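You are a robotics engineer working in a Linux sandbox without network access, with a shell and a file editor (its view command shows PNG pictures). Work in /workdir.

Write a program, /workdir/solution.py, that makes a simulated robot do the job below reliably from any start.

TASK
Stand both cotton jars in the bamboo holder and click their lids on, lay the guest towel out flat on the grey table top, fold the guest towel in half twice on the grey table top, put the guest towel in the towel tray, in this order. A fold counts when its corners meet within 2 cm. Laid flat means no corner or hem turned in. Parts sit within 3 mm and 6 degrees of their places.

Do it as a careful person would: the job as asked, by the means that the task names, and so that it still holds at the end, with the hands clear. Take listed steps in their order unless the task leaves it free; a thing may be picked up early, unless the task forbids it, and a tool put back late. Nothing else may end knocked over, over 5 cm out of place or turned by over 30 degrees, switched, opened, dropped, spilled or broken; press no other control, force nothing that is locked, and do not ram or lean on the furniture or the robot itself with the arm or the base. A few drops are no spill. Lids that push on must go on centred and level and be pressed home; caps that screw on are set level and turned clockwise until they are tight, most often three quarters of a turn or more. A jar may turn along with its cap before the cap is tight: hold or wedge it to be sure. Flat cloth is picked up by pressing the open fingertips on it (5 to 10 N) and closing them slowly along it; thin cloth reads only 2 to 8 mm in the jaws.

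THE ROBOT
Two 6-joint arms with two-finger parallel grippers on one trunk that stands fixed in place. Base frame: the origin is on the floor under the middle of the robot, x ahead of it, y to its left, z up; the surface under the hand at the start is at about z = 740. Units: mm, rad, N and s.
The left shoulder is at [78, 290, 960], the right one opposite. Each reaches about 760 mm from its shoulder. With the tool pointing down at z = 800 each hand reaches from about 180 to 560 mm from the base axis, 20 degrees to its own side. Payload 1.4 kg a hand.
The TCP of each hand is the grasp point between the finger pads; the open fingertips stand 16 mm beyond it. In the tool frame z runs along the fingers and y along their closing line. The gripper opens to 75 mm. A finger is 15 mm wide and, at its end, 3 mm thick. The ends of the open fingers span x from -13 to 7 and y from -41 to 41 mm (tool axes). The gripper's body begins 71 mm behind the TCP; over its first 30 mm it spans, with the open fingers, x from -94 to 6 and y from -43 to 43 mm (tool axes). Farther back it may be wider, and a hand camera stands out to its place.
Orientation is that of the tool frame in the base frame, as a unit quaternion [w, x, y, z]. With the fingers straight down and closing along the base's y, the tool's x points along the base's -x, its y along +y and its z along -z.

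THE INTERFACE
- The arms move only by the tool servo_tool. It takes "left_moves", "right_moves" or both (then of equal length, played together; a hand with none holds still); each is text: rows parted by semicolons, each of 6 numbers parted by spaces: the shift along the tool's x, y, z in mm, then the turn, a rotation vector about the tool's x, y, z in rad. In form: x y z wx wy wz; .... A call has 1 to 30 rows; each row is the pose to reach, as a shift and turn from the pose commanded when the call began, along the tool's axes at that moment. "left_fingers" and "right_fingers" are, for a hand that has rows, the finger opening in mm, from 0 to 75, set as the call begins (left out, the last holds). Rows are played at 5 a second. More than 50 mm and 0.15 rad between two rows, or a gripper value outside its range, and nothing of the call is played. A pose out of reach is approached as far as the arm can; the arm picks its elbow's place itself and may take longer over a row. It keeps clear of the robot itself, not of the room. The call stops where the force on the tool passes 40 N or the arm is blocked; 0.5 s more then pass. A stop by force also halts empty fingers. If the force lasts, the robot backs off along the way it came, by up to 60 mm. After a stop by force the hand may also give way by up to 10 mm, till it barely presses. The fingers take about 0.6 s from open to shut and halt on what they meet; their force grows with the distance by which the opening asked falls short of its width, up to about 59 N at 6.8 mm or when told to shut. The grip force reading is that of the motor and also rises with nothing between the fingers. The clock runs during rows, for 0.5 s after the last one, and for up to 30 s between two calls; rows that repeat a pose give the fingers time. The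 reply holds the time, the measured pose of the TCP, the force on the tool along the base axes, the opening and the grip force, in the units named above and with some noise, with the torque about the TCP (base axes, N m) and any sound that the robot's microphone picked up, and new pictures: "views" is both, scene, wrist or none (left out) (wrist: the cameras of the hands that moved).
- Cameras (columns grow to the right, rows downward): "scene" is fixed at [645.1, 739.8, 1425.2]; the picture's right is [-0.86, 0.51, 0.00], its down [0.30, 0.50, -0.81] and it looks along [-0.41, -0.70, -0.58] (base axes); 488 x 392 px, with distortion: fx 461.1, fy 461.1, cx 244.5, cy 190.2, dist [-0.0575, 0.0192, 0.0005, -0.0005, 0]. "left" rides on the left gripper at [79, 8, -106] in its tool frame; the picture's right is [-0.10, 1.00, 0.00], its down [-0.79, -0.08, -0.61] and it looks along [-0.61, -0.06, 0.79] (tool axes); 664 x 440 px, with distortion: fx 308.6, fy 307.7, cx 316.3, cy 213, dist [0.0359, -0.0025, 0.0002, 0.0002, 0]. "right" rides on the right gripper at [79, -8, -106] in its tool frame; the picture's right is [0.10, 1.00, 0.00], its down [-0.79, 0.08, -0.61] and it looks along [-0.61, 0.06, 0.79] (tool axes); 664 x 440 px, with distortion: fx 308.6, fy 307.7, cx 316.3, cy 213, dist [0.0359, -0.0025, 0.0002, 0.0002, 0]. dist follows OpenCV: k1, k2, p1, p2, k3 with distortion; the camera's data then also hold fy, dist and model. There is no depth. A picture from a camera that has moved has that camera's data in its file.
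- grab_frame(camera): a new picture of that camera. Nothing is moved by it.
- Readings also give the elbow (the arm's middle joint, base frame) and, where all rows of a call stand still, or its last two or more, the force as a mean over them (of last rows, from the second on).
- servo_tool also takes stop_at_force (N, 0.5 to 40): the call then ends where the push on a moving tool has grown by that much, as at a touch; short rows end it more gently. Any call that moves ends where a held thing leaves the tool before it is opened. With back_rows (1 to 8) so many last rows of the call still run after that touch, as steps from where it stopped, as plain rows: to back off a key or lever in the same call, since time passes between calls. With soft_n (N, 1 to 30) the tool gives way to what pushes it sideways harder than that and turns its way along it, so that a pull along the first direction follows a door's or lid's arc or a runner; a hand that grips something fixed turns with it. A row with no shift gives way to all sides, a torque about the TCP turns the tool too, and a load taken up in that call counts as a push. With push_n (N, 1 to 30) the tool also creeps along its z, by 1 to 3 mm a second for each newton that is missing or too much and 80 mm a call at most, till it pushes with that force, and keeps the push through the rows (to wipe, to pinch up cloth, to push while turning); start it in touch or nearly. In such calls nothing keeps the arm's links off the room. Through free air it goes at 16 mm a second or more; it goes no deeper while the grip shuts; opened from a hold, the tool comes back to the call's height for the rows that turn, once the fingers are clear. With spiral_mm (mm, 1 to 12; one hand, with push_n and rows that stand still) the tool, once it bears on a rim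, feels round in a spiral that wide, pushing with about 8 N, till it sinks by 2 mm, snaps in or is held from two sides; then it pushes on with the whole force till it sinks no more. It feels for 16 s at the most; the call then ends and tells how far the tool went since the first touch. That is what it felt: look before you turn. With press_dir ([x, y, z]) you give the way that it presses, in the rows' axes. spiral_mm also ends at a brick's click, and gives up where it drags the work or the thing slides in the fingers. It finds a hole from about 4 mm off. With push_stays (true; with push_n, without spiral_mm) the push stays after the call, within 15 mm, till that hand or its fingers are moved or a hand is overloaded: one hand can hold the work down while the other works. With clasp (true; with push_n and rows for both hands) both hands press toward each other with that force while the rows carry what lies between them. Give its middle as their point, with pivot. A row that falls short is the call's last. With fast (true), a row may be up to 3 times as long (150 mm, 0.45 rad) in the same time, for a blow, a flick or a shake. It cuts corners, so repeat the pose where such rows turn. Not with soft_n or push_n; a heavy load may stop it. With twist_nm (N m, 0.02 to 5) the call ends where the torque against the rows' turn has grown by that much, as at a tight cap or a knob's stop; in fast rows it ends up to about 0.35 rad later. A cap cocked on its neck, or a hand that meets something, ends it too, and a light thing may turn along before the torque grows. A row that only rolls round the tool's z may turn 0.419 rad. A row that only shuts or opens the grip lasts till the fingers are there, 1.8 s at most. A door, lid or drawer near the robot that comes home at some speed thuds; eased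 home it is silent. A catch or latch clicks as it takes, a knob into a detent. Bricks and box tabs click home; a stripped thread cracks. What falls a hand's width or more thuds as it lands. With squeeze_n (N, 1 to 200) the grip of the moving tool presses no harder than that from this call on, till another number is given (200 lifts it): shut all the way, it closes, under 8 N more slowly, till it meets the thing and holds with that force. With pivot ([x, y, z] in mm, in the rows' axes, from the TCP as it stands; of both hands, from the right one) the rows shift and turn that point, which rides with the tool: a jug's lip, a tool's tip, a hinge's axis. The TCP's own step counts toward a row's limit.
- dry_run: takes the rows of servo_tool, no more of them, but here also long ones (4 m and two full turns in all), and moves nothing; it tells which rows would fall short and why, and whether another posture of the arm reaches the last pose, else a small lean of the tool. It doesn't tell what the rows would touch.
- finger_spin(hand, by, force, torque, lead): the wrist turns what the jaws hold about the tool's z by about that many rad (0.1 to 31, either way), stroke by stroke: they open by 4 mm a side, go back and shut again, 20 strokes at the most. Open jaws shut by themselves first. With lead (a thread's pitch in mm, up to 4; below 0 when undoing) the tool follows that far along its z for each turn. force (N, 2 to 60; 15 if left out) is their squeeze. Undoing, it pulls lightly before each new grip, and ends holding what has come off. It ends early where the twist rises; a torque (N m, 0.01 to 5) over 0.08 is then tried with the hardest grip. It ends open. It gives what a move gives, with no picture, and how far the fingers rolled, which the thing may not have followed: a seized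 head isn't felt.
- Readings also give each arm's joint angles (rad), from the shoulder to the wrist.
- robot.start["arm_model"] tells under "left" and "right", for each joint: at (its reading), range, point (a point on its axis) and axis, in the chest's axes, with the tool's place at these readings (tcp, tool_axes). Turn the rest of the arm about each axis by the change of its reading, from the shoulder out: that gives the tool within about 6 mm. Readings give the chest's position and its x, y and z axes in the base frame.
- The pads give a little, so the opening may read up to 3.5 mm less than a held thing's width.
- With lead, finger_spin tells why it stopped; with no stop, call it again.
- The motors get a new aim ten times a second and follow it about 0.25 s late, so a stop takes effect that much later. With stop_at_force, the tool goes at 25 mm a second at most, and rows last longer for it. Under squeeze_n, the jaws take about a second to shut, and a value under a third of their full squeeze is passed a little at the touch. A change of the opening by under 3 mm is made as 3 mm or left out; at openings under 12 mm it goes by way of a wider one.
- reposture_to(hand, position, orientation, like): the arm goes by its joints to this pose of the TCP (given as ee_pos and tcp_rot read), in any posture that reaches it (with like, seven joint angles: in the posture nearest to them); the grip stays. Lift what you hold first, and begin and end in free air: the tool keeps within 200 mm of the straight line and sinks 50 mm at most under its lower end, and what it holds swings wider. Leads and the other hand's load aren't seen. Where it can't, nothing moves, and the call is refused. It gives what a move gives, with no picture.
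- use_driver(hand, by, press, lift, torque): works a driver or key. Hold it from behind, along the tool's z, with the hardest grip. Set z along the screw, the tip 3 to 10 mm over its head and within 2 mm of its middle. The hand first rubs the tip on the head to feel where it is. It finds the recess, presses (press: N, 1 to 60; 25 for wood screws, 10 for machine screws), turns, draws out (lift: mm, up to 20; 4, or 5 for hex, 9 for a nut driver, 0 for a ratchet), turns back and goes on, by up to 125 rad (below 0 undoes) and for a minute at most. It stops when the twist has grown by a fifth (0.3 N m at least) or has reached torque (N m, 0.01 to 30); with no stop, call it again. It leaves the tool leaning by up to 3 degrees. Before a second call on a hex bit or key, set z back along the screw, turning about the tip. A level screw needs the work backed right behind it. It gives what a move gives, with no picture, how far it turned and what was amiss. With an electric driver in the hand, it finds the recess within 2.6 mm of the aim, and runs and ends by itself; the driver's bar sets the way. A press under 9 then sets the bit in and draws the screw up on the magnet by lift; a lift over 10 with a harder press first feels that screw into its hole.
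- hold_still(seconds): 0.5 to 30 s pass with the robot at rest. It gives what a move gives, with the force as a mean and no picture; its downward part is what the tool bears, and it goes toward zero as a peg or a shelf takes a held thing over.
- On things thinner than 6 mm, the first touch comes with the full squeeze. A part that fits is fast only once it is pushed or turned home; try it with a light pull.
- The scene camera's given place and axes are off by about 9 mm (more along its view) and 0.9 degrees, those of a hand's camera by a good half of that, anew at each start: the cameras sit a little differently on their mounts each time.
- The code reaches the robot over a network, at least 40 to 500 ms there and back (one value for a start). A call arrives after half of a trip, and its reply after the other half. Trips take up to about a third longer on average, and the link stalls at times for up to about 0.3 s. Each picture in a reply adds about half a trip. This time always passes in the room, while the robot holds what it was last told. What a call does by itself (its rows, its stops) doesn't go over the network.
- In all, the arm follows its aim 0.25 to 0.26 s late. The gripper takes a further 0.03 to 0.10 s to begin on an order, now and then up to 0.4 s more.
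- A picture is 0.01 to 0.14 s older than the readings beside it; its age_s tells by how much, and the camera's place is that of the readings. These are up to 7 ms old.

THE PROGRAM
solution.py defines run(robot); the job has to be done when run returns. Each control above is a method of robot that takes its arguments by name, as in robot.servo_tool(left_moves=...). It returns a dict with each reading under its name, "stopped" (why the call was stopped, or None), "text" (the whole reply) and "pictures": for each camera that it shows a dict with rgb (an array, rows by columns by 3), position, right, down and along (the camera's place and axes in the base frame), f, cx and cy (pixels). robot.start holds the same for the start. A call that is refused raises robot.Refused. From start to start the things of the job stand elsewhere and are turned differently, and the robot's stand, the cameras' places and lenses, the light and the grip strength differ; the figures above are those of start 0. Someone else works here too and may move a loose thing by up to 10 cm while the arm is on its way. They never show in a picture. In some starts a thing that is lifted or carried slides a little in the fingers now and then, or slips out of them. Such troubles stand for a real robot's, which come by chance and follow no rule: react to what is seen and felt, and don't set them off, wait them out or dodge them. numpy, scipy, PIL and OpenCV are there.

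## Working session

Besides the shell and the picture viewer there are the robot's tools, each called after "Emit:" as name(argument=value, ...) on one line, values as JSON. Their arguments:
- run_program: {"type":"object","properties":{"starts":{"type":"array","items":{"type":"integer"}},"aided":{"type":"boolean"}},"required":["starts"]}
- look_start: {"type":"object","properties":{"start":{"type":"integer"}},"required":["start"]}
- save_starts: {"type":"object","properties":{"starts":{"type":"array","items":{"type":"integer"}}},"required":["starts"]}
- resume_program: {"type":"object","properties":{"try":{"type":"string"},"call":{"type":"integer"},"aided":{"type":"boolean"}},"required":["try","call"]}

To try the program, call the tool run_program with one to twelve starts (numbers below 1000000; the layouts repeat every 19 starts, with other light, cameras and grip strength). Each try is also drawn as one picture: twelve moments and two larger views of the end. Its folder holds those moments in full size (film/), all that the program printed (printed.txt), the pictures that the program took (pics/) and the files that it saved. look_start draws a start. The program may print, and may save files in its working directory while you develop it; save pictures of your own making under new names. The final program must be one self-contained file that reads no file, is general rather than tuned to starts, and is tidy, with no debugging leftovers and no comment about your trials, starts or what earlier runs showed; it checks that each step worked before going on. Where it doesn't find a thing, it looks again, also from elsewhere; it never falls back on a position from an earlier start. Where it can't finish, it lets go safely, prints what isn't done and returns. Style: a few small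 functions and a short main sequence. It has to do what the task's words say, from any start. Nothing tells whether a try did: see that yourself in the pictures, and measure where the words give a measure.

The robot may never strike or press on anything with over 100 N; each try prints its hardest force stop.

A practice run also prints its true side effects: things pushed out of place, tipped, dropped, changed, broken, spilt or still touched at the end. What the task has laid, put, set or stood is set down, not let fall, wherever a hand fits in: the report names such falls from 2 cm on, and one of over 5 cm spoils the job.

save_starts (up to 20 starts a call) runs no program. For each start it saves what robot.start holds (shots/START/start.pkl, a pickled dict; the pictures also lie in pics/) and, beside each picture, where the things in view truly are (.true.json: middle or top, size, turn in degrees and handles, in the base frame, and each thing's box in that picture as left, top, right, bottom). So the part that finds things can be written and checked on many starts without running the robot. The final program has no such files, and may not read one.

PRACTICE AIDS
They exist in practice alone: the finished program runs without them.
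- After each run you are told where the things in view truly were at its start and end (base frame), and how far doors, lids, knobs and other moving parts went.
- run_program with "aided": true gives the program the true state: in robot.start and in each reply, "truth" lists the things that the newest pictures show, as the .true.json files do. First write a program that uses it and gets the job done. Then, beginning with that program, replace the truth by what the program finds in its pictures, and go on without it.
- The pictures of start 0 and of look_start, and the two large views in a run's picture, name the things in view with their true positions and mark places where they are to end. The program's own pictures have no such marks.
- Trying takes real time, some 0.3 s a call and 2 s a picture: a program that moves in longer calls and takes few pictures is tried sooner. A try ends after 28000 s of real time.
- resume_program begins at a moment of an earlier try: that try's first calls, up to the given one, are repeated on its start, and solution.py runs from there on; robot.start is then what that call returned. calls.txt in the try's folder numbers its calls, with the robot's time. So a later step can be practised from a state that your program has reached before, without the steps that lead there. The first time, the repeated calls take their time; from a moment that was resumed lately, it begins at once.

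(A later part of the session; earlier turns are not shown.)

```bash
cd /workdir; sed -n 1,420p src/p6_towel.py
```

```text
# ---------------------------------------------------------------- seeing the towel

LONG, SHORT = 412.0, 290.0
Corner = namedtuple("Corner", "flaw place inward")


def line_through(points):
    """The middle and direction of some points, and how far they stray from that line."""
    middle = points.mean(0)
    _, spread, axes = np.linalg.svd(points - middle, full_matrices=False)
    return middle, axes[0] * np.sign(axes[0] @ (points[-1] - points[0])), spread[1] / np.sqrt(len(points))


def crossing(point, direction, other, other_direction):
    return point + direction * ((other - point) @ left_of(other_direction)) / (direction @ left_of(other_direction))


class Cloth:
    """The towel's outline, anticlockwise in steps of 2 mm, as some views show it at a height over the table."""

    def __init__(self, views, near, height=3):
        self.views, self.grid = views, Grid(near, 480, 2)
        votes = evidence(views, "teal", self.grid, TABLE + height)
        self.teal = cv2.morphologyEx((votes > 0).astype(np.uint8), cv2.MORPH_OPEN, np.ones((3, 3), np.uint8))
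        rims = [rim[::-1, 0] * self.grid.cell + self.grid.places[0, 0]
                for rim in cv2.findContours(self.teal, cv2.RETR_EXTERNAL, cv2.CHAIN_APPROX_NONE)[0] if len(rim) > 40]
        if not rims:
            raise Failed("the towel is not to be seen")
        rim = max(rims, key=lambda rim: len(rim) - length(rim - near[:2]).min())
        rim = gaussian_filter1d(rim.astype(float), 1.2, axis=0, mode="wrap")
        run = np.r_[0, np.cumsum(length(np.roll(rim, -1, 0) - rim))]
        self.outline = np.stack([np.interp(np.arange(0, run[-1], 2), run[:-1], v, period=run[-1]) for v in rim.T], -1)
        self.middle = self.outline.mean(0)
        self.share = cv2.contourArea(self.outline.astype(np.float32)) / (LONG * SHORT)
        self.hidden = self.grid.read(cv2.dilate((votes == 0).astype(np.float32), np.ones((9, 9))), self.outline) > 0

    @cached_property
    def corners(self):
        """The places where the outline turns between two straight legs, those most like a towel's corner first."""
        outline = self.outline
        before, after = (unit(sign * (np.roll(outline, -18 * sign, 0) - outline)) for sign in (-1, 1))
        bend = np.arctan2((left_of(before) * after).sum(1), (before * after).sum(1))
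        corners = []
        for at in np.flatnonzero((bend == maximum_filter1d(bend, 25, mode="wrap")) & (bend > 0.7)):
            if np.take(self.hidden, at + np.arange(-10, 11), mode="wrap").any():
                continue
            legs = (at + np.array([np.arange(-30, -3), np.arange(4, 31)])) % len(outline)
            (one, coming, stray), (other, going, stray_too) = (line_through(outline[leg[~self.hidden[leg]]]) for leg in legs)
            angle = np.arctan2(left_of(coming) @ going, coming @ going)
            if 0.6 < angle < 2.7:
                place = crossing(one, coming, other, going)
                flaw = 3 * abs(angle - np.pi / 2) + stray + stray_too + 0.25 * length(outline - place).min()
                corners.append(Corner(flaw, place, unit(going - coming)))
        return sorted(corners, key=by_first)

    def corner_near(self, place, reach, flaw=np.inf):
        near = [corner for corner in self.corners if length(corner.place - place) < reach and corner.flaw < flaw]
        return min(near, key=lambda corner: length(corner.place - place), default=None)

    def box(self, away):
        """The corners of the tightest rectangle round the towel: far left, far right, near left, near right."""
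        box = cv2.boxPoints(cv2.minAreaRect(self.outline.astype(np.float32))).astype(float)
        box = box[np.argsort(-box @ away)]
        return np.vstack([pair[np.argsort(-pair @ left_of(away))] for pair in (box[:2], box[2:])])

    @cached_property
    def creases(self):
        """How much darker each cell is than those round it, as along the edge of a layer that lies on another."""
        total, weight = 0.0, 1e-6
        for view in self.views:
            light, seen = view.from_above(view.layers["light"], self.grid, TABLE + 8)
            total, weight = total + (1 - light / (cv2.GaussianBlur(light, (0, 0), 3) + 0.01)) * seen**4, weight + seen**4
        return total / weight

    def edge_shows(self, start, direction):
        """How plainly an edge, begun at a corner about along a direction, goes on over other cloth."""
        inner, best = cv2.erode(self.teal, np.ones((13, 13), np.uint8)), 0.0
        for angle in heading(direction) + np.linspace(-0.2, 0.2, 21):
            line = start + np.arange(40, 300, 2)[:, None] * toward(angle)
            line = line[self.grid.read(inner, line) > 0.5][:40]
            if len(line) > 20:
                best = max(best, np.median(self.grid.read(self.creases, line)))
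        return best


def look_at(scene, places, distance):
    """Views of {arm: place}, at once where the arms leave each other room."""
    poses = {arm: scene.viewpoint(arm, at_height(place, TABLE), distance) for arm, place in places.items()}
    poses = {arm: pose for arm, pose in poses.items() if pose is not None}
    if len(poses) == 2 and apart(poses) > 15:
        return scene.look(poses, room=90, fingers=75)
    views = []
    for arm, pose in poses.items():
        other = scene.rig.other(arm)
        if not holds(other):
            scene.park(other)
        if apart({arm: pose, other: None}) > 0:
            views += scene.look({arm: pose}, room=90, fingers=75)
    return views


def see_towel(scene, near, height=3):
    """Look at the towel with the free hands, from place to place, till all of its outline has been seen."""
    arms, tried = [arm for arm in scene.rig.arms if not holds(arm)], [near + 1000]
    aside = left_of(unit(near)) * 70 * (len(arms) - 1)
    views = look_at(scene, {arm: near + arm.side * aside for arm in arms}, 420)
    for _ in range(7):
        cloth = Cloth(views, near, height)
        hidden = cloth.outline[cloth.hidden]
        hidden = hidden[length(hidden[:, None] - tried).min(1, initial=99) > 70]
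        if len(arms) == 1:
            hidden = hidden[length(hidden - scene.rig.other(arms[0]).place[:2]) > 230]
        if not len(hidden):
            break
        tried.append(hidden[(length(hidden[:, None] - hidden) < 120).sum(1).argmax()])
        place = tried[-1] + 20 * unit(tried[-1] - cloth.middle)
        views += look_at(scene, {min(arms, key=lambda arm: arm.distance(place)): place}, 400)
    SHOW(views, cloth)
    return cloth


# ---------------------------------------------------------------- gripping and carrying cloth

CLOTH_TILTS = np.radians([0, 6, 12, -8, 18, -16, 24, -24, 30, 36, 42, 47, 54, 60, 67, 75, 82, 90])
PINCH_INSET, PINCH_OPENING = 45.0, 60
# To take so many layers by their edge: how far from it they are pinned, the openings, the most roll, the
# force on the table (a fingertip that is pressed hard sticks, so long sweeps are light), and the edge's height.
BITES = {1: (20, [38, 0], 0.1, 13, 3), 2: (35, [52, 39, 26, 0], 0.3, 7, 14), 4: (45, [62, 49, 36, 23, 0], 0.5, 7, 16)}
# A grip shuts in steps, each with its pose and opening. One on an edge has the hand's yaw and tilt, that edge's
# place and height, the way into the cloth, and the way and distance from the nearer corner.
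Grip = namedtuple("Grip", "cost poses openings force yaw tilt edge height inward aside", defaults=[None] * 9)
NO_GRIP = Grip(np.inf)


def fingertips(pose):
    return carry(pose, [-4.6 * np.tanh(10 * pose[2, 0]), 0, 16])


def tips_at(place, rotation):
    return frame(place - fingertips(frame(rotation=rotation)), rotation)


def holds(arm):
    return 1.2 < arm.opening < 25


def apart(poses):
    """How much room there is to spare between the two arms at {arm: pose, or None as it stands}."""
    one, other = (arm.body(pose) for arm, pose in poses.items())
    return length(one[:, None] - other).min() - 105


def possible(scene, arm, pose, opening=10):
    """Whether a pose is in reach and has room; the fingertips may be on the table or in the tray."""
    tray = scene.one("tray")
    within = outside("tray", carry(inverse(tray.pose), fingertips(pose))) < -8 - opening / 2
    return arm.slack(pose) > 0.06 and scene.room(arm, shifted(pose, 12 * UP), opening, [tray] * int(within)) > 9


def carrying(scene, arm, place, grip=None):
    """The most upright pose with the shut fingertips at a place; an edge that they hold is kept level if it can be."""
    bearing = arm.bearing(place)
    spin = 0 if grip is None else grip.yaw - bearing

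    def cost(lean):
        slant = 0 if grip is None else abs(np.sin(lean[0]) * np.cos(spin - lean[1]) - np.sin(grip.tilt))
        return abs(lean[0]) + abs(lean[1]) / 6 + 2 * slant

    leans = sorted(itertools.product(CLOTH_TILTS, (0, 0.5, -0.5, 1, -1, 1.5, -1.5)), key=cost)
    poses = (tips_at(place, aimed(bearing + swerve, tilt, spin - swerve)) for tilt, swerve in leans)
    return next((pose for pose in poses if possible(scene, arm, pose)), None)


def slant(grip, pose):
    """How far from level the edge is that a grip has taken, with the hand at a pose."""
    return np.inf if pose is None else abs(np.arcsin(pose[2, 0]) + grip.tilt)


def plan_pinch(scene, arm, place):
    """The easiest way to pinch up the top layer at a place."""
    best = NO_GRIP
    for swerve in sorted(np.radians(np.arange(-75, 76, 15)), key=abs):
        if abs(swerve) >= best.cost:
            break
        poses = (tips_at(at_height(place, TABLE + 1), aimed(arm.bearing(place) + swerve, tilt)) for tilt in CLOTH_TILTS)
        pose = next((pose for pose in poses if possible(scene, arm, pose, PINCH_OPENING)), None)
        if pose is not None:
            cost = abs(swerve) + 2 * np.arccos(-pose[2, 2]) ** 2
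            best = min(best, Grip(cost, [pose, pose], [PINCH_OPENING, 0], 9), key=by_first)
    return best


def plan_bite(scene, arm, corner, aside, inward, layers):
    """The ways to take cloth by its edge, beside a corner, most upright first.

    The inner finger pins the cloth, and the hand rolls so that the outer one sweeps along the table and under it.
    """
    (bite, openings, most, force, height), edge, rise = BITES[layers], corner + aside, 0.5 + 2.8 * layers
    pin = at_height(edge + bite * inward, TABLE - 1.5 + rise)
    widths = np.maximum(openings, 2.7 * layers)
    rolls = np.arcsin(np.minimum(rise / widths, most))
    sides = sorted((left_of(inward), -left_of(inward)), key=lambda side: -side @ toward(arm.bearing(edge)))
    for tilt, side in itertools.product(CLOTH_TILTS[:12], sides):
        poses = (tips_at(pin - width / 2 * at_height(np.cos(roll) * inward, np.sin(roll)),
                         turn(at_height(-roll * left_of(inward), 0)) @ aimed(heading(side), tilt))
                 for width, roll in zip(widths, rolls))
        grip = Grip(abs(tilt), list(poses), openings, force, heading(side), tilt, edge, height, inward, aside)
        if fits(scene, arm, grip):
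            yield grip


def fits(scene, arm, grip):
    return all(possible(scene, arm, grip.poses[step], max(10, grip.openings[step])) for step in (0, -1))


def aim_again(view, grip):
    """A grip on an edge, moved to where a close view shows that edge and its corner; None if they aren't there."""
    cloth, inset = Cloth([view], grip.edge, grip.height), length(grip.aside)
    axes = np.array([unit(grip.aside), grip.inward])
    rim = (cloth.outline[~cloth.hidden] - grip.edge) @ axes.T
    near = rim[length(rim + [inset, 0]) < 50]
    side = near[near[:, 1] < near[near.sum(1).argmin(), 1] + 15, 0].min() + inset if len(near) > 20 else 0
    side *= abs(side) < 25
    edge = rim[(abs(rim[:, 0] - side) < 7) & (abs(rim[:, 1]) < 45), 1]
    DBG("aim", view.arm.name, np.array([side, np.median(edge) if len(edge) else np.nan]), "corner", grip.edge - grip.aside)
    if not len(edge):
        return None
    shift = [side, np.median(edge)] @ axes
    return grip._replace(poses=[shifted(pose, at_height(shift, 0)) for pose in grip.poses])


def grasp(scene, grips):
    """Press the open fingertips down at {arm: grip}, shut them and lift a little; tell whether all hold cloth."""
    rig, first, overs = scene.rig, next(iter(grips.values())), {}
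    for arm, grip in grips.items():
        poses = [raised(backed(grip.poses[0], back), grip.poses[0][2, 3] + 90) for back in (90, 45, 0)]
        overs[arm] = next((pose for pose in poses if possible(scene, arm, pose, grip.openings[0])), poses[-1])
    scene.go(overs, room=80, fingers=first.openings[0])
    if first.edge is not None:
        grips = {view.arm: aim_again(view, grips[view.arm]) for view in rig.views(*grips)}
        if any(grip is None for grip in grips.values()):
            return False
    rig.move({arm: [shifted(grip.poses[0], z * UP) for z in (25, 12, 6, 2)] for arm, grip in grips.items()}, 22, touching=True)
    rig.move({arm: [arm.pressing(shifted(arm.pose, -2 * UP), max(9, first.force) if first.edge is None else 9)] for arm in grips}, step=6, touching=True)
    sunk = {arm: UP * (fingertips(arm.pose) - fingertips(grip.poses[0])) for arm, grip in grips.items()}
    if first.edge is not None: DBG("  pressed", *["%s %s" % (sunk[a][2:], a.force) for a, g in grips.items()])
    for step, opening in list(enumerate(first.openings))[1:]:
        ways = {arm: [arm.pressing(shifted(grip.poses[step], sunk[arm]), grip.force)] for arm, grip in grips.items()}
        if rig.move(ways, 10 if len(first.openings) == 2 else 7, rest=0 if opening else 4, fingers=opening, squeeze_n=CLOTH_SQUEEZE, touching=True):
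            DBG("JAM", step, rig.reply["stopped"][:70])
            rig.move(ways, rest=4, fingers=opening, touching=True)
        if first.edge is not None: DBG("  step", opening, *["%s %s" % (fingertips(a.pose) - fingertips(g.poses[step]), a.force) for a, g in grips.items()])
    rig.move({arm: [shifted(grip.poses[-1], 25 * UP)] for arm, grip in grips.items()}, step=12)
    DBG("lifted", *["%s tilt %.0f op %.1f" % (a.name, np.degrees(np.arccos(-g.poses[0][2, 2])), a.opening) for a, g in grips.items()], TRUE(*grips))
    return all(holds(arm) for arm in grips)


def bring(scene, ways, grips=None, step=30, **options):
    """Move the fingertips, with what they hold, in straight lines through {arm: [place, ...]}."""
    ways, poses = {arm: np.vstack([fingertips(arm.aim), way]) for arm, way in ways.items()}, {}
    pieces = int(max(length(np.diff(way, axis=0)).max() for way in ways.values()) / 110) + 1
    for arm, way in ways.items():
        poses[arm] = [arm.aim]
        for place in np.linspace(way[:-1], way[1:], pieces + 1)[1:].swapaxes(0, 1).reshape(-1, 3):
            pose = carrying(scene, arm, place, grips and grips[arm])
            poses[arm].append(poses[arm][-1] if pose is None else pose)
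            if pose is None: DBG("no pose", arm.name, place)
    if scene.rig.move({arm: way[1:] for arm, way in poses.items()}, step, **options):
        DBG("STOPPED", NEWS())
        scene.go({arm: way[-1] for arm, way in poses.items()}, step=step)


def release(scene, *arms, opening=30):
    scene.rig.stay(arms, 3, fingers=opening)
    scene.rig.move({arm: [shifted(arm.pose, 30 * UP), shifted(arm.pose, 75 * UP)] for arm in arms}, step=15)
    DBG("released", TRUE())


# ---------------------------------------------------------------- laying the towel out

Station = namedtuple("Station", "middle away")
GRIP_INSET = 13.0
# The hands' way when they lay the hanging towel down: how far from the station's middle, and how high.
LAY = np.array([(-215, 312), (-185, 278), (-70, 226), (20, 156), (90, 60), (124, 10)])


def station_points(station, across, deep):
    """A place by its distances to the left of the station's middle and away from the robot."""
    return station.middle + np.multiply.outer(across, left_of(station.away)) + np.multiply.outer(deep, station.away)


def laying_way(station, arm, span):
    places = np.maximum(station_points(station, arm.side * span / 2, LAY[:, 0]), [200, -np.inf])
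    return np.c_[places, TABLE + LAY[:, 1]]


def plan_hem(scene, ends, goals, away):
    """Grips for both hands near the ends of a hem, by which it can be brought to {arm: places}, facing a way."""
    along, grips = unit(ends[1] - ends[0]), {}
    for arm, end in zip(scene.rig.arms, ends):
        for grip in itertools.islice(plan_bite(scene, arm, end, arm.side * GRIP_INSET * along, left_of(along), 1), 4):
            grips[arm] = grip._replace(yaw=grip.yaw + heading(away) - heading(grip.inward))
            if all(carrying(scene, arm, place, grips[arm]) is not None for place in goals[arm]):
                break
        else:
            return None
    return grips


def find_station(scene):
    """Where on the table the towel can lie flat, with every step of the work in reach."""
    middles, options = Grid((400, -100), 400, 15).places.reshape(-1, 1, 2), []
    across, deep = (v.ravel() for v in np.meshgrid(np.linspace(-1, 1, 11) * LONG / 2, np.linspace(-1, 1, 9) * SHORT / 2))
    corners = np.array([1, -1, 1, -1]) * LONG / 2, np.array([1, 1, -1, -1]) * SHORT / 2
    feet = np.array([arm.foot[:2] for arm in scene.rig.arms * 2])
    for yaw in np.radians(np.arange(-60, 41, 10)):
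        area, held = (station_points(Station(middles, toward(yaw)), *places) for places in ((across, deep), corners))
        free = [scene.inside_table(area).min(1) - 5]
        for thing, keep in ((scene.one("tray"), 10), (scene.one("holder"), 25)):
            free.append(outside(thing.kind, carry(inverse(thing.pose), np.insert(area, 2, 0, -1))).min(1) - keep)
        near = [np.maximum(held[..., 0] - 245, -held[..., 1] - 520).min(1), (640 - length(held - feet).max(1)) / 4]
        cost = np.log(np.exp(-np.clip(free + near, -200, 200) / 15).sum(0))
        options += [(cost[k], Station(middles[k, 0].astype(float), toward(yaw)))
                    for k in np.argsort(cost + 99 * (np.min(free, 0) < -6))[:12] if np.min(free, 0)[k] >= -6]
    for cost, station in sorted(options, key=by_first):
        flat = station_points(station, *corners)
        ways = {arm: laying_way(station, arm, LONG - 2 * GRIP_INSET)[[0, -1]] for arm in scene.rig.arms}
        if (all(plan_hem(scene, flat[2:] + off * station.away, ways, station.away) for off in (-10, 20))
                and plan_folds(scene, flat)):
            DBG("station", -15 * cost, station.middle, np.degrees(heading(station.away)))
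            return station
    raise Failed("there is no room on the table to lay the towel out")


def pinch_first(scene, choices):
    """Pinch the towel at the first of some {arm: place} that is in reach, pressing harder if it comes up empty."""
    for choice in choices:
        grips = {arm: plan_pinch(scene, arm, place) for arm, place in choice.items()}
        if max(grip.cost for grip in grips.values()) < np.inf:
            poses = {arm: grips[arm].poses[0] if arm in grips else None for arm in scene.rig.arms}
            scene.park(*[arm for arm in poses if arm not in grips and not holds(arm)])
            if apart(poses) < 0:
                continue
            return grasp(scene, grips) or grasp(scene, {arm: grip._replace(force=15) for arm, grip in grips.items()
                                                        if not holds(arm)})
    return False


def spot_on(corner):
    return corner.place + PINCH_INSET * corner.inward


def trail(scene, station, arm):
    """Lift the towel by what one hand holds, and draw it out across the station."""
    end = station_points(station, arm.side * (LONG / 2 + 10), -40)
    starts = [station_points(station, -arm.side * across, -40) for across in range(280, -200, -20)]
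    start = next(place for place in starts if scene.gap(at_height(place, TABLE)[None]) > 80
                 and carrying(scene, arm, at_height(place, TABLE + 490)) is not None)
    bring(scene, {arm: [at_height((arm.place[:2] + start) / 2, TABLE + 300), at_height(start, TABLE + 490)]}, rest=2)
    bring(scene, {arm: [at_height(end, TABLE + max(40, 490 - length(start - end)))]})
    DBG("trailed", arm.opening, TRUE(arm))


def span_of(arms):
    return length(fingertips(arms[0].pose) - fingertips(arms[1].pose))


def spread(scene, station):
    """Lift the towel by both hands, stretch it between them and lay it down; tell where they let go."""
    arms = scene.rig.arms
    span = max(span_of(arms) - 20, 220)
    bring(scene, {arm: laying_way(station, arm, span)[:1] for arm in arms})
    while span < 490 and span - span_of(arms) < 20 and all(holds(arm) for arm in arms):
        span += 35
        bring(scene, {arm: laying_way(station, arm, span)[:1] for arm in arms}, step=12)
    span = span_of(arms)
    DBG("taut", span, [a.opening for a in arms], TRUE(*arms))
    bring(scene, {arm: laying_way(station, arm, span) for arm in arms})
    held = np.array([fingertips(arm.pose)[:2] for arm in arms])
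    release(scene, *arms, opening=50)
    return held


def spread_from_heap(scene, station, cloth, first):
    """Hang the towel by one corner, take what then trails last, which is a corner too, and spread it by both."""
    def promise(corner):
        return corner.flaw if corner.flaw < 2.5 and not first else 15 - length(corner.place - cloth.middle) / 30

    spots = [spot_on(corner) for corner in sorted(cloth.corners, key=promise)] + [cloth.middle]
    if not pinch_first(scene, [{arm: place} for place in spots
                               for arm in sorted(scene.rig.arms, key=lambda arm: arm.distance(place))]):
        return None
    one, two = sorted(scene.rig.arms, key=holds, reverse=True)
    trail(scene, station, one)
    if not holds(one):
        return None
    cloth = see_towel(scene, station_points(station, two.side * 110, -40))
    corners = sorted(cloth.corners, key=lambda corner: corner.flaw - length(corner.place - one.place[:2]) / 12)
    return spread(scene, station) if pinch_first(scene, [{two: spot_on(corner)} for corner in corners]) else None


def spread_from_peak(scene, station, cloth, held):
    """The towel lies doubled along its diagonal: spread it by the upper free corner and that one's far neighbour."""
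    choices = []
    for peak in cloth.corners:
        other = held[length(held - peak.place).argmax()]
        if peak.flaw < 5 and off_segment(peak.place, *held) > 110:
            leg = max((about_z(angle)[:2, :2] @ peak.inward for angle in (-np.pi / 4, np.pi / 4)),
                      key=lambda leg: leg @ (other - peak.place))
            corner = cloth.corner_near(other, 75)
            places = sorted([spot_on(peak), other if corner is None else spot_on(corner)],
                            key=lambda place: -place @ left_of(station.away))
            DBG("peak", peak.place, peak.flaw, "shows %.3f" % cloth.edge_shows(peak.place, leg))
            choices.append((peak.flaw - 200 * cloth.edge_shows(peak.place, leg), dict(zip(scene.rig.arms, places))))
    return spread(scene, station) if pinch_first(scene, [choice for _, choice in sorted(choices, key=by_first)]) else None


def near_hem(cloth, station):
```

```bash
cd /workdir; sed -n 420,700p src/p6_towel.py
```

```text
def near_hem(cloth, station):
    """The ends of the towel's near side, if that is long and straight and the towel lies mostly open behind it."""
    box = cloth.box(station.away)
    along = unit(box[3] - box[2])
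    course = unit(np.roll(cloth.outline, -3, 0) - np.roll(cloth.outline, 3, 0))
    side = cloth.outline[(course @ along > 0.85) & ((cloth.outline - box[2]) @ left_of(along) < 45)]
    if cloth.share < 0.55 or len(side) < 140 or np.ptp(side @ along) < 325:
        return None
    ends = side[[(side @ along).argmin(), (side @ along).argmax()]]
    corners = [cloth.corner_near(end, 15, 4) for end in ends]
    return np.array([end if corner is None else corner.place for end, corner in zip(ends, corners)])


def spread_from_hem(scene, station, ends):
    """Take the near hem by its ends, let the towel hang out and lay it down again; tell whether that was done."""
    span = length(ends[1] - ends[0]) - 2 * GRIP_INSET
    ways = {arm: laying_way(station, arm, span) for arm in scene.rig.arms}
    grips = plan_hem(scene, ends, {arm: way[[0, -1]] for arm, way in ways.items()}, station.away)
    if grips is None:
        along = unit(ends[1] - ends[0])
        places = [end + 32 * (arm.side * along + left_of(along)) for arm, end in zip(scene.rig.arms, ends)]
        return pinch_first(scene, [dict(zip(scene.rig.arms, places))]) and spread(scene, station)
    if grasp(scene, grips):
        bring(scene, {arm: way[:1] for arm, way in ways.items()}, grips, rest=2)
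        DBG("hanging", HANG(), TRUE(*ways))
        bring(scene, ways, grips)
        release(scene, *ways)


def flat_corners(cloth, station):
    """The towel's four corners, if it lies flat with its long sides across."""
    corners = [cloth.corner_near(place, 30, 4.5) for place in cloth.box(station.away)]
    if any(corner is None for corner in corners):
        return None
    places = np.array([corner.place for corner in corners])
    sides = length(places[[0, 2, 0, 1]] - places[[1, 3, 2, 3]])
    DBG("sides", sides, "share %.2f" % cloth.share, places.round().tolist())
    return places if cloth.share > 0.94 and (abs(sides - [LONG, LONG, SHORT, SHORT]) < [20, 20, 14, 14]).all() else None


def hands_off(scene):
    """Set down whatever cloth the hands still hold, and take them off it."""
    arms = [arm for arm in scene.rig.arms if holds(arm)]
    if arms:
        bring(scene, {arm: [at_height(fingertips(arm.pose), TABLE + 30)] for arm in arms})
    arms = [arm for arm in scene.rig.arms if arm.opening < 25]
    if arms:
        release(scene, *arms, opening=50)


def lay_flat(scene, station, near):
    """Spread the towel till it lies flat where it can be folded, and tell its corners."""
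    held, hem_tries = None, 0
    for count in range(ROUNDS):
        hands_off(scene)
        cloth = see_towel(scene, near); LIMIT()
        corners, ends = flat_corners(cloth, station), near_hem(cloth, station)
        DBG("ROUND", count, "share %.2f" % cloth.share, "hem", ends is not None and ends.round().tolist())
        if corners is not None and plan_folds(scene, corners):
            return corners
        if ends is not None and hem_tries < 6:
            spread_from_hem(scene, station, ends)
            held, hem_tries = None, hem_tries + 1
        elif held is not None and length(held[0] - held[1]) > 365:
            spread_from_peak(scene, station, cloth, held)
            held = None
        else:
            held, hem_tries = spread_from_heap(scene, station, cloth, count == 0), 0
        near = station.middle
    raise Failed("the towel would not lie flat")


# ---------------------------------------------------------------- folding the towel and putting it away

ROUNDS = 40
# A fold: how far from its corner the end is held, how high it is lifted, how far that draws the other end
# nearer, and the way down to that end in two stages, each after a look: how far short of it, and how high.
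Fold = namedtuple("Fold", "inset top draw stages")
FIRST = Fold(GRIP_INSET, 165, 100, [[(115, 140), (60, 95), (32, 60)], [(10, 30), (0, 14)]])
SECOND = Fold(70, 230, 110, [[(192, 190), (132, 140), (77, 85)], [(42, 50), (22, 24)]])
# The inner layer of the second fold comes out longer, so the first fold sets it back by so much at the end
# that will be lifted, and forward by so much at the other.
SET_BACK, SET_FORWARD = 15, 8
PACKET_PINCH, TRAY_LEAN = (55, 60), 0.6
PACKET_OPENINGS, PACKET_FORCE = [75, 55, 35, 0], 9
CLOTH_SQUEEZE = 40
# The hand's way when it lays the folded towel in the tray: how far from the tray's middle, and how high.
TRAY_WAY = [(140, 215, -0.3), (135, 160, -0.3), (70, 115, 0), (5, 70, 0.3), (-35, 55, 0.6), (-38, 30, 0.6)]
Move = namedtuple("Move", "cost arm grip goal")


def corner_again(view, place, height):
    """Where a corner is now, as one view shows it near where it should be; None if it isn't there."""
    corner = Cloth([view], place, height).corner_near(place, 60, 6)
    DBG("again", view.arm.name, place, corner and (corner.place - place, round(corner.flaw, 1)))
    return corner and corner.place


def plan_folds(scene, corners):
    """The grips for the first fold, and the way that the second one will go; None if either is out of reach."""
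    away = left_of(unit(corners[3] - corners[2]))
    goals = {arm: [at_height(end - arm.side * GRIP_INSET * left_of(away) + deep * away, TABLE + height)
                   for deep, height in ((0, FIRST.top), (SHORT - FIRST.draw, 14))]
             for arm, end in zip(scene.rig.arms, corners[2:])}
    first = plan_hem(scene, corners[2:], goals, away)
    second = first and plan_second_fold(scene, np.r_[corners[2:] + (SHORT - FIRST.draw) * away, corners[2:] + 40 * away])
    return second and (first, second.grip.inward)


def fold_once(scene, corners):
    """Lift the near hem, which draws the far one nearer, and lay it on that; tell the second fold's way, or None."""
    arms = scene.rig.arms
    grips, onward = plan_folds(scene, corners)
    if not grasp(scene, grips):
        return None
    bring(scene, {arm: [at_height(grip.edge, TABLE + FIRST.top)] for arm, grip in grips.items()}, grips, step=18)
    far = corners[:2] + FIRST.draw * unit(corners[2:] - corners[:2])
    for stage in FIRST.stages:
        DBG("stage", TRUE(*arms))
        far = [corner_again(view, place, 3) for view, place in zip(scene.rig.views(*arms), far)]
        if any(place is None for place in far):
            return None
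        along = unit(far[1] - far[0])
        goals = [end + arm.side * FIRST.inset * along - in_jaws(arm) * left_of(along)
                 + (SET_BACK if arm.side * along @ onward > 0 else SET_FORWARD) * onward for arm, end in zip(arms, far)]
        bring(scene, {arm: [at_height(goal - short * left_of(along), TABLE + height) for short, height in stage]
                      for arm, goal in zip(arms, goals)}, grips, step=15)
    DBG("over", TRUE(*arms))
    brought = all(holds(arm) for arm in arms)
    release(scene, *arms)
    return onward if brought else None


def in_jaws(arm):
    """How much of a hem lies beyond the fingertips; it is more when they hold it doubled."""
    return 8 if arm.opening < 3 else 28


def plan_second_fold(scene, strip, onward=np.zeros(2)):
    """The easiest way to lay one end of a strip, given by its corners with the hems' first, on the other."""
    plans = []
    for start, end in (strip[:2], strip[1::-1]):
        along = unit(end - start)
        across = left_of(along) * np.sign(left_of(along) @ (strip[2] - strip[0]))
        goal = end - SECOND.draw * along
        lift = along @ onward >= 0 and plan_lift(scene, goal, across, -along)
        for arm in scene.rig.arms if lift else ():
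            for grip in itertools.islice(plan_bite(scene, arm, start, SECOND.inset * across, along, 2), 5):
                top, end = (carrying(scene, arm, at_height(place + grip.aside, TABLE + height), grip)
                            for place, height in ((start + 40 * along, SECOND.top), (goal - 22 * along, 24)))
                if top is None or end is None:
                    break
                plans.append(Move(np.arccos(-end[2, 2]) + 2 * slant(grip, end) + lift.cost, arm, grip, goal))
    return min(plans, key=by_first, default=None)


def fold_again(scene, strip, onward):
    """Lay one end of the folded towel on the other; tell whether it got there."""
    plan = plan_second_fold(scene, strip, onward)
    if plan is None:
        DBG("no second fold")
        return False
    rig, (_, arm, grip, goal) = scene.rig, plan
    scene.park(rig.other(arm))
    if not grasp(scene, {arm: grip}):
        return False
    bring(scene, {arm: [at_height(grip.edge + ahead * grip.inward, TABLE + height)
                        for ahead, height in ((25, 100), (40, SECOND.top))]}, {arm: grip}, step=18)
    for stage in SECOND.stages:
        DBG("stage", arm.opening, TRUE(arm))
        seen = corner_again(rig.views(arm)[0], goal, 14)
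        goal = goal if seen is None else seen
        bring(scene, {arm: [at_height(goal + grip.aside - short * grip.inward, TABLE + height)
                            for short, height in stage]}, {arm: grip}, step=15)
    DBG("over", arm.opening, TRUE(arm), 'tilt %.0f' % np.degrees(np.arccos(-arm.pose[2, 2])))
    brought = holds(arm)
    release(scene, arm, opening=34)
    return brought


def neat(cloth, away, size):
    """The corners of the rectangle round the folded towel, if it fills that and has about a size."""
    box = cloth.box(away)
    sides = np.sort(length(box[0] - box[1:3]))[::-1]
    fill = cloth.share * LONG * SHORT / sides.prod()
    DBG("box", box.round().tolist(), sides, "fill %.2f" % fill, REL(away))
    return box if fill > 0.85 and (abs(sides - size) < [22, 17]).all() else None


def fold_twice(scene, station, corners):
    """Fold the flat towel twice, looking at each fold; tell its open corner and the two ways from there."""
    onward = fold_once(scene, corners)
    if onward is None:
        return None
    DBG("FOLD1")
    strip = neat(see_towel(scene, corners[2:].mean(0) + 115 * station.away, 8), station.away, (428, 150))
    if strip is None or not fold_again(scene, strip, onward):
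        return None
    DBG("FOLD2")
    box = neat(see_towel(scene, strip.mean(0), 12), station.away, (212, 152))
    CLOSE(box, onward, station.away)
    if box is None:
        return None
    end = int(onward @ (box[1] - box[0]) > 0)
    return box[end], unit(box[end + 2] - box[end]), unit(box[1 - end] - box[end])


def into_tray(scene, arm, lie, spin, tilt, aside):
    """The poses that lay the hanging towel in the tray, or None; the fingers lean so that its flap is not turned under."""
    middle, way = scene.one("tray").place[:2] + aside * left_of(lie), []
    for ahead, height, least in TRAY_WAY:
        poses = (tips_at(at_height(middle + ahead * lie, TABLE + height),
                         turn(at_height(lean * left_of(lie), 0)) @ aimed(heading(lie) + spin, tilt))
                 for lean in np.arange(TRAY_LEAN, least - 0.01, -0.3))
        way.append(next((pose for pose in poses if possible(scene, arm, pose)), None))
        if way[-1] is None:
            return None
    return way


def plan_lift(scene, corner, across, inward):
    """The hand and pinch that take the folded towel near its open corner, and their way into the tray."""
    tray, (deep, wide) = scene.one("tray"), PACKET_PINCH
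    arm = min(scene.rig.arms, key=lambda arm: arm.distance(tray.place))
    place, aside = corner + deep * inward + wide * across, left_of(inward) @ across * (wide - SHORT / 4)
    lies = sorted((tray.pose[:2, 1], -tray.pose[:2, 1]), key=lambda lie: lie @ (tray.place - arm.foot)[:2])
    for tilt, spin in itertools.product(CLOTH_TILTS[:11], (np.pi / 2, -np.pi / 2)):
        pinch = tips_at(at_height(place, TABLE + 9), aimed(heading(inward) + spin, tilt))
        grip = Grip(abs(tilt), [pinch] * len(PACKET_OPENINGS), PACKET_OPENINGS, PACKET_FORCE, heading(inward) + spin, tilt)
        for lie in lies if fits(scene, arm, grip) else ():
            way = into_tray(scene, arm, lie, spin, tilt, aside)
            if way:
                return Move(abs(tilt), arm, grip, way)
    return None


def put_away(scene, corner, across, inward):
    """Carry the folded towel into the tray; tell whether it lies there, within the rim and still folded."""
    tray = scene.one("tray")
    scene.search(tray)
    plan = plan_lift(scene, corner, across, inward)
    if plan is None:
        DBG("no lift")
        return False
    rig, (_, arm, grip, way) = scene.rig, plan
    scene.park(rig.other(arm))
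    if not grasp(scene, {arm: grip}):
        return False
    place = fingertips(grip.poses[0])[:2]
    bring(scene, {arm: [at_height(place + ahead * inward, TABLE + height) for ahead, height in ((40, 100), (60, 215))]},
          {arm: grip}, step=18)
    DBG("hanging", arm.opening, REL())
    rig.move({arm: arm.swing(arm.aim, way[0])}, step=22, rest=4)
    rig.move({arm: way[1:]}, step=15)
    DBG("down", arm.opening, REL(), NEWS())
    release(scene, arm, opening=70)
    DBG("TRAY")
    cloth = see_towel(scene, tray.place[:2], 18)
    beyond = outside("tray", carry(inverse(tray.pose), np.insert(cloth.outline, 2, 0, -1))).max()
    DBG("beyond", beyond)
    return neat(cloth, tray.pose[:2, 0], (212, 152)) is not None and beyond < 0


def do_towel(scene):
    """Flatten and fold the towel and put it in the tray, beginning anew wherever a step comes out wrong."""
    heap = scene.one("towel")
    scene.things.remove(heap)
    near = heap.place[:2]
    for _ in range(8):
        station = find_station(scene)
        spine = fold_twice(scene, station, lay_flat(scene, station, near))
        if spine and put_away(scene, *spine) and ENOUGH():
            return
        near = scene.one("tray").place[:2] if spine else station.middle
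    raise Failed("the towel would not fold neatly")
```

```bash
cd /workdir; cat src/p1_geometry.py src/p2_motion.py
```

```text
"""Stand two cotton jars in their holder and lid them; flatten, fold and put away a guest towel.

The arms' readings are centimetres and degrees off, so the program first looks round with the hand
cameras and fits the arms' errors together with the places of the things. All poses after that are
true ones: 4 x 4 matrices in the base frame, in millimetres.
"""
import copy
import itertools
from collections import namedtuple
from functools import cached_property
from operator import itemgetter

import cv2
import numpy as np
from scipy.ndimage import gaussian_filter1d, map_coordinates, maximum_filter1d
from scipy.spatial.transform import Rotation

TABLE = 740.0
UP = np.array([0.0, 0.0, 1.0])
by_first = itemgetter(0)


class Failed(Exception):
    """A step could not be done."""


# ---------------------------------------------------------------- geometry

def turn(vector):
    return cv2.Rodrigues(np.asarray(vector, float))[0]


def turn_of(rotation):
    sine = (rotation - rotation.T)[[2, 0, 1], [1, 2, 0]] / 2
    if np.trace(rotation) < 0:
        return Rotation.from_matrix(rotation).as_rotvec()
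    return sine / np.sinc(np.arctan2(length(sine), (np.trace(rotation) - 1) / 2) / np.pi)


def about_y(angle):
    return turn([0, angle, 0])


def about_z(angle):
    return turn([0, 0, angle])


def frame(place=(0, 0, 0), rotation=None):
    pose = np.eye(4)
    pose[:3, 3] = place
    if rotation is not None:
        pose[:3, :3] = rotation
    return pose


def nudge(twist):
    return frame(twist[:3], turn(twist[3:]))


def twist_of(pose):
    return np.r_[pose[:3, 3], turn_of(pose[:3, :3])]


def inverse(pose):
    return frame(-pose[:3, 3] @ pose[:3, :3], pose[:3, :3].T)


def carry(pose, points):
    return np.asarray(points, float) @ pose[:3, :3].T + pose[:3, 3]


def shifted(pose, shift):
    return frame(shift) @ pose


def raised(pose, z):
    return shifted(pose, UP * max(0, z - pose[2, 3]))


def between(first, last, share):
    swing = turn(share * turn_of(first[:3, :3].T @ last[:3, :3]))
    return frame(first[:3, 3] + share * (last[:3, 3] - first[:3, 3]), first[:3, :3] @ swing)


def length(vector):
    return np.sqrt(np.einsum("...i,...i", vector, vector))


def unit(vector):
    return vector / (length(vector)[..., None] + 1e-12)


def heading(vector):
    return np.arctan2(vector[1], vector[0])


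def toward(angle):
    return np.array([np.cos(angle), np.sin(angle)])


def left_of(vector):
    return np.stack([-vector[..., 1], vector[..., 0]], -1)


def at_height(place, z):
    return np.array([place[0], place[1], z])


def off_segment(points, first, last):
    share = np.clip((points - first) @ (last - first) / (length(last - first) ** 2 + 1e-9), 0, 1)
    return length(points - first - share[..., None] * (last - first))


# ---------------------------------------------------------------- the arms' geometry

DOWN = np.diag([-1.0, 1.0, -1.0])
LOWEST = np.array([-2.583, -1.536, 0.5, -1.536, 0.035, -2.059])
HIGHEST = np.array([3.019, 2.059, 3.054, 1.536, 3.107, 2.059])
UPPER_ARM, FOREARM, WRIST_DROP = 264.0, np.array([245.0, 0, 60]), 74.0
WRIST_TO_TCP = np.array([44.0, 0, 166.3])
# The arm's errors: six joint offsets, the shift and lean of its foot, the give of four joints.
USUAL_ERRORS = np.r_[np.zeros(10), -0.012, 0, 1e-3, 1.8e-3, 5.5e-3, 0.03]
ERROR_SPREAD = np.r_[0.02, 0.02, 0.02, 0.06, 0.04, 0.06, 12, 7, 6, 0.004, 0.008, 0.002, 5e-4, 1e-3, 2e-3, 0.016]
STIFFNESS = np.array([420.0, 420.0, 280.0, 24.0, 24.0, 24.0])
CAMERA_MOUNT = {"left": frame([79.5, 7.9, -105.7], turn([-0.496, -0.548, 1.602])),
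                "right": frame([79.5, -7.9, -105.7], turn([-0.533, -0.484, 1.416]))}


def aimed(bearing, tilt=0.0, spin=0.0):
    """The tool pointing down, leaned out along a bearing by tilt and rolled about its axis by spin."""
    return about_z(bearing) @ about_y(-tilt) @ about_z(spin) @ DOWN


class Arm:
    """One arm: its chain of joints, its fitted errors and its camera's mount."""

    def __init__(self, name):
        self.name = name
        self.side = 1.0 if name == "left" else -1.0
        self.foot = np.array([60.0, 300.0 * self.side, 960.0])
        self.errors = USUAL_ERRORS.copy()
        self.mount = CAMERA_MOUNT[name]
        self.white = self.reading = self.joints = self.opening = self.force = self.held = self.order = None
        self.calls = 0

    def chain(self, joints):
        """The tool's pose and the places of shoulder, elbow and the two wrist joints, as built."""
        rotation = about_z(-self.side * joints[0])
        places = [self.foot + rotation[:, 0] * 20]
        links = (UP * UPPER_ARM, FOREARM, -UP * WRIST_DROP)
        for angle, link in zip(joints[1:4] - [0, np.pi / 2, np.pi / 2], links):
            rotation = rotation @ about_y(angle)
            places.append(places[-1] + rotation @ link)
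        rotation = rotation @ turn([self.side * (joints[4] - np.pi / 2), 0, 0])
        rotation = rotation @ about_z(self.side * joints[5]) @ DOWN
        return frame(places[-1] + rotation @ WRIST_TO_TCP, rotation), np.array(places)

    def solve(self, pose):
        """The joint angles of a pose as built; one out of reach gives a straight elbow."""
        wrist = carry(pose, -WRIST_TO_TCP) - self.foot
        bearing = heading(wrist)
        m = about_z(-bearing) @ pose[:3, :3] @ DOWN
        pitch, sway = np.arctan2(m[0, 2], m[2, 2]), np.arcsin(np.clip(-m[1, 2], -1, 1))
        out = length(wrist[:2]) - 20 + WRIST_DROP * np.sin(pitch)
        up = wrist[2] + WRIST_DROP * np.cos(pitch)
        fore = length(FOREARM)
        bend = np.arccos(np.clip((out**2 + up**2 - UPPER_ARM**2 - fore**2) / (2 * UPPER_ARM * fore), -1, 1))
        shoulder = np.arctan2(out, up) - np.arctan2(fore * np.sin(bend), UPPER_ARM + fore * np.cos(bend))
        elbow = bend + np.arctan2(FOREARM[2], FOREARM[0])
        return np.array([-self.side * bearing, shoulder, elbow, pitch + np.pi - shoulder - elbow,
                         np.pi / 2 + self.side * sway, self.side * np.arctan2(m[1, 0], m[1, 1])])

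    def load(self, joints):
        """The torque of the arm's own weight on its second to fifth joint, in N m."""
        tool, places = self.chain(joints)
        middles = np.vstack([(places[:3] + places[1:]) / 2, places[3] + tool[:3, :3] @ [5, 0, 57]])
        weights = np.array([12.8, 9.8, 4.4, 11.3]) / 1000
        moments = np.array([weights[k:] @ (middles[k:, :2] - places[k, :2]) for k in range(4)])
        out = toward(-self.side * joints[0])
        return np.r_[moments[:3] @ out, self.side * np.cos(joints[1:4].sum()) * moments[3] @ left_of(out)]

    def truly(self, joints, errors=None, load=None):
        """Where the tool truly is when the motors read these angles."""
        errors = self.errors if errors is None else errors
        give = np.r_[0, errors[12:] * (self.load(joints) if load is None else load), 0]
        stand = frame(self.foot) @ nudge(errors[6:12]) @ frame(-self.foot)
        return stand @ self.chain(joints + errors[:6] + give)[0]

    def to_joints(self, pose):
        """The motor angles that put the tool truly at a pose."""
        stand = frame(self.foot) @ nudge(self.errors[6:12]) @ frame(-self.foot)
        joints = self.solve(inverse(stand) @ pose) - self.errors[:6]
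        return joints - np.r_[0, self.errors[12:] * self.load(joints), 0]

    def slack(self, pose):
        """How far, in rad, the joints stay from their ends, and the elbow from straight; below zero: out of reach."""
        joints = self.to_joints(pose)
        return min(((joints - LOWEST) * [1, 1, 0.5, 1, 1, 1]).min(), (HIGHEST - joints).min())

    def pressing(self, pose, force):
        """The pose to aim at so that the soft joints push straight down with a force, the tool resting at a pose."""
        joints = self.to_joints(pose)
        levers = self.chain(joints)[0][2, 3] - np.array([self.chain(joints + step)[0][2, 3] for step in np.eye(6) / 1000])
        return self.truly(joints + force * levers / STIFFNESS)

    def swing(self, first, last):
        """Poses from one to another with the joints turning evenly, no lower than a straight line."""
        start, end = self.to_joints(first), self.to_joints(last)
        count = rows_between(first, last, ROW_SHIFT)
        path = [self.truly(start + (end - start) * (k + 1) / count) for k in range(count)]
        heights = np.linspace(first[2, 3], last[2, 3], count + 1)[1:]
        return [raised(pose, z) for pose, z in zip(path[:-1], heights)] + [last]

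    def bearing(self, place):
        return heading(np.asarray(place)[:2] - self.foot[:2])

    def distance(self, place):
        return length(np.asarray(place)[:2] - self.foot[:2])

    def polar(self, inward, distance, z, tilt=0.0, spin=0.0):
        """A pose by its bearing toward the robot's middle and its distance from the arm's foot."""
        bearing = -self.side * inward
        place = at_height(self.foot[:2] + distance * toward(bearing), z)
        return frame(place, aimed(bearing, tilt, -self.side * spin))

    def body(self, pose=None):
        """Points along the arm and its hand, at a pose or as they stand."""
        tool, places = self.chain(self.joints if pose is None else self.to_joints(pose))
        line = np.vstack([places, carry(tool, [[-44, 0, -100], [0, 0, -30], [0, 0, -100], [79, 0, -106]])])
        return np.linspace(line[:-1], line[1:], 6).reshape(-1, 3)

    @property
    def pose(self):
        return self.truly(self.joints)

    @property
    def place(self):
        return self.pose[:3, 3]

    @property
    def aim(self):
        """The pose that the arm was last told to take."""
        return self.truly(self.solve(self.order))

    def built(self, pose):
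        """What the arm reads when it truly is at a pose."""
        return self.chain(self.to_joints(pose))[0]


# ---------------------------------------------------------------- moving

ROW_SHIFT, ROW_TURN = 45.0, 0.13


def rows_between(first, last, step):
    shift = length(last[:3, 3] - first[:3, 3])
    swing = length(turn_of(first[:3, :3].T @ last[:3, :3]))
    return int(np.ceil(max(1, shift / step, swing / ROW_TURN)))


class Rig:
    """The robot, commanded in true poses."""

    def __init__(self, robot):
        self.robot, self.heard, self.stopped = robot, "", False
        self.arms = (Arm("left"), Arm("right"))
        self.note(robot.start)
        for arm in self.arms:
            arm.order = arm.reading

    def other(self, arm):
        return self.arms[arm is self.arms[0]]

    def note(self, reply):
        self.reply = reply
        self.heard += str(reply.get("heard", ""))
        for arm in self.arms:
            w, x, y, z = reply[arm.name + "_tcp_rot"]
            arm.reading = frame(reply[arm.name + "_ee_pos"], Rotation.from_quat([x, y, z, w]).as_matrix())
            arm.joints = arm.solve(arm.reading)
            arm.opening = reply[arm.name + "_opening"]
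            arm.force = np.array(reply[arm.name + "_ft_force"])

    def send(self, rows, fingers=None, touching=False, **options):
        """Play {arm: [pose from the last order, ...]} in one call; tell whether it stopped early."""
        for arm, poses in rows.items():
            options[arm.name + "_moves"] = "; ".join(" ".join("%.4f" % v for v in twist_of(p)) for p in poses)
            if fingers is not None:
                options[arm.name + "_fingers"] = fingers
        self.note(self.robot.servo_tool(**options))
        self.stopped = bool(self.reply["stopped"]) or any("out of reach" in key for key in self.reply)
        for arm, poses in rows.items():
            # The standing order is not told: after a stop or a push it is the reading, and near it in free air.
            arm.calls = 1 if self.stopped or "push_n" in options else min(arm.calls + 1, 6)
            arm.order = between(arm.reading, arm.order @ poses[-1], 1 if touching and arm.calls > 1 else 1 - 1 / arm.calls)
        return self.stopped

    def play(self, steps, views=None, **options):
        """Play {arm: [pose, ...]}, a row for each pose."""
        count = len(next(iter(steps.values())))
        for begin in range(0, count, 30):
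            if views and begin + 30 >= count:
                options["views"] = views
            if self.send({arm: [inverse(arm.order) @ arm.built(pose) for pose in poses[begin:begin + 30]]
                          for arm, poses in steps.items()}, **options):
                break
        return self.stopped

    def move(self, ways, step=ROW_SHIFT, rest=0, **options):
        """Move in straight lines through {arm: [pose, ...]}, both arms in time, and rest so many rows."""
        steps = {arm: [arm.aim] for arm in ways}
        for index in range(max(len(way) for way in ways.values())):
            goals = {arm: way[min(index, len(way) - 1)] for arm, way in ways.items()}
            count = max(rows_between(steps[arm][-1], goal, step) for arm, goal in goals.items())
            for arm, goal in goals.items():
                steps[arm] += [between(steps[arm][-1], goal, (k + 1) / count) for k in range(count)]
        return self.play({arm: poses[1:] + poses[-1:] * rest for arm, poses in steps.items()}, **options)

    def stay(self, arms, rows, **options):
        return self.send({arm: [np.eye(4)] * rows for arm in arms}, **options)

    def press(self, arm, force):
        """Push straight down from where the tool rests, slowly up to a force, and ease off again."""
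        shares = np.r_[np.linspace(0.1, 1, 10), 1, 1, 0.7, 0.4, 0.15, 0]
        return self.play({arm: [arm.pressing(arm.pose, force * share) for share in shares]})

    def views(self, *arms):
        """Pictures from some hands, once they have come to rest."""
        for _ in range(4):
            before = [arm.place for arm in arms]
            self.stay(arms, 1, views="wrist")
            if max(length(arm.place - place) for arm, place in zip(arms, before)) < 2.5:
                break
        return [View(arm, self.reply["pictures"][arm.name], self.other(arm).body()) for arm in arms]
```

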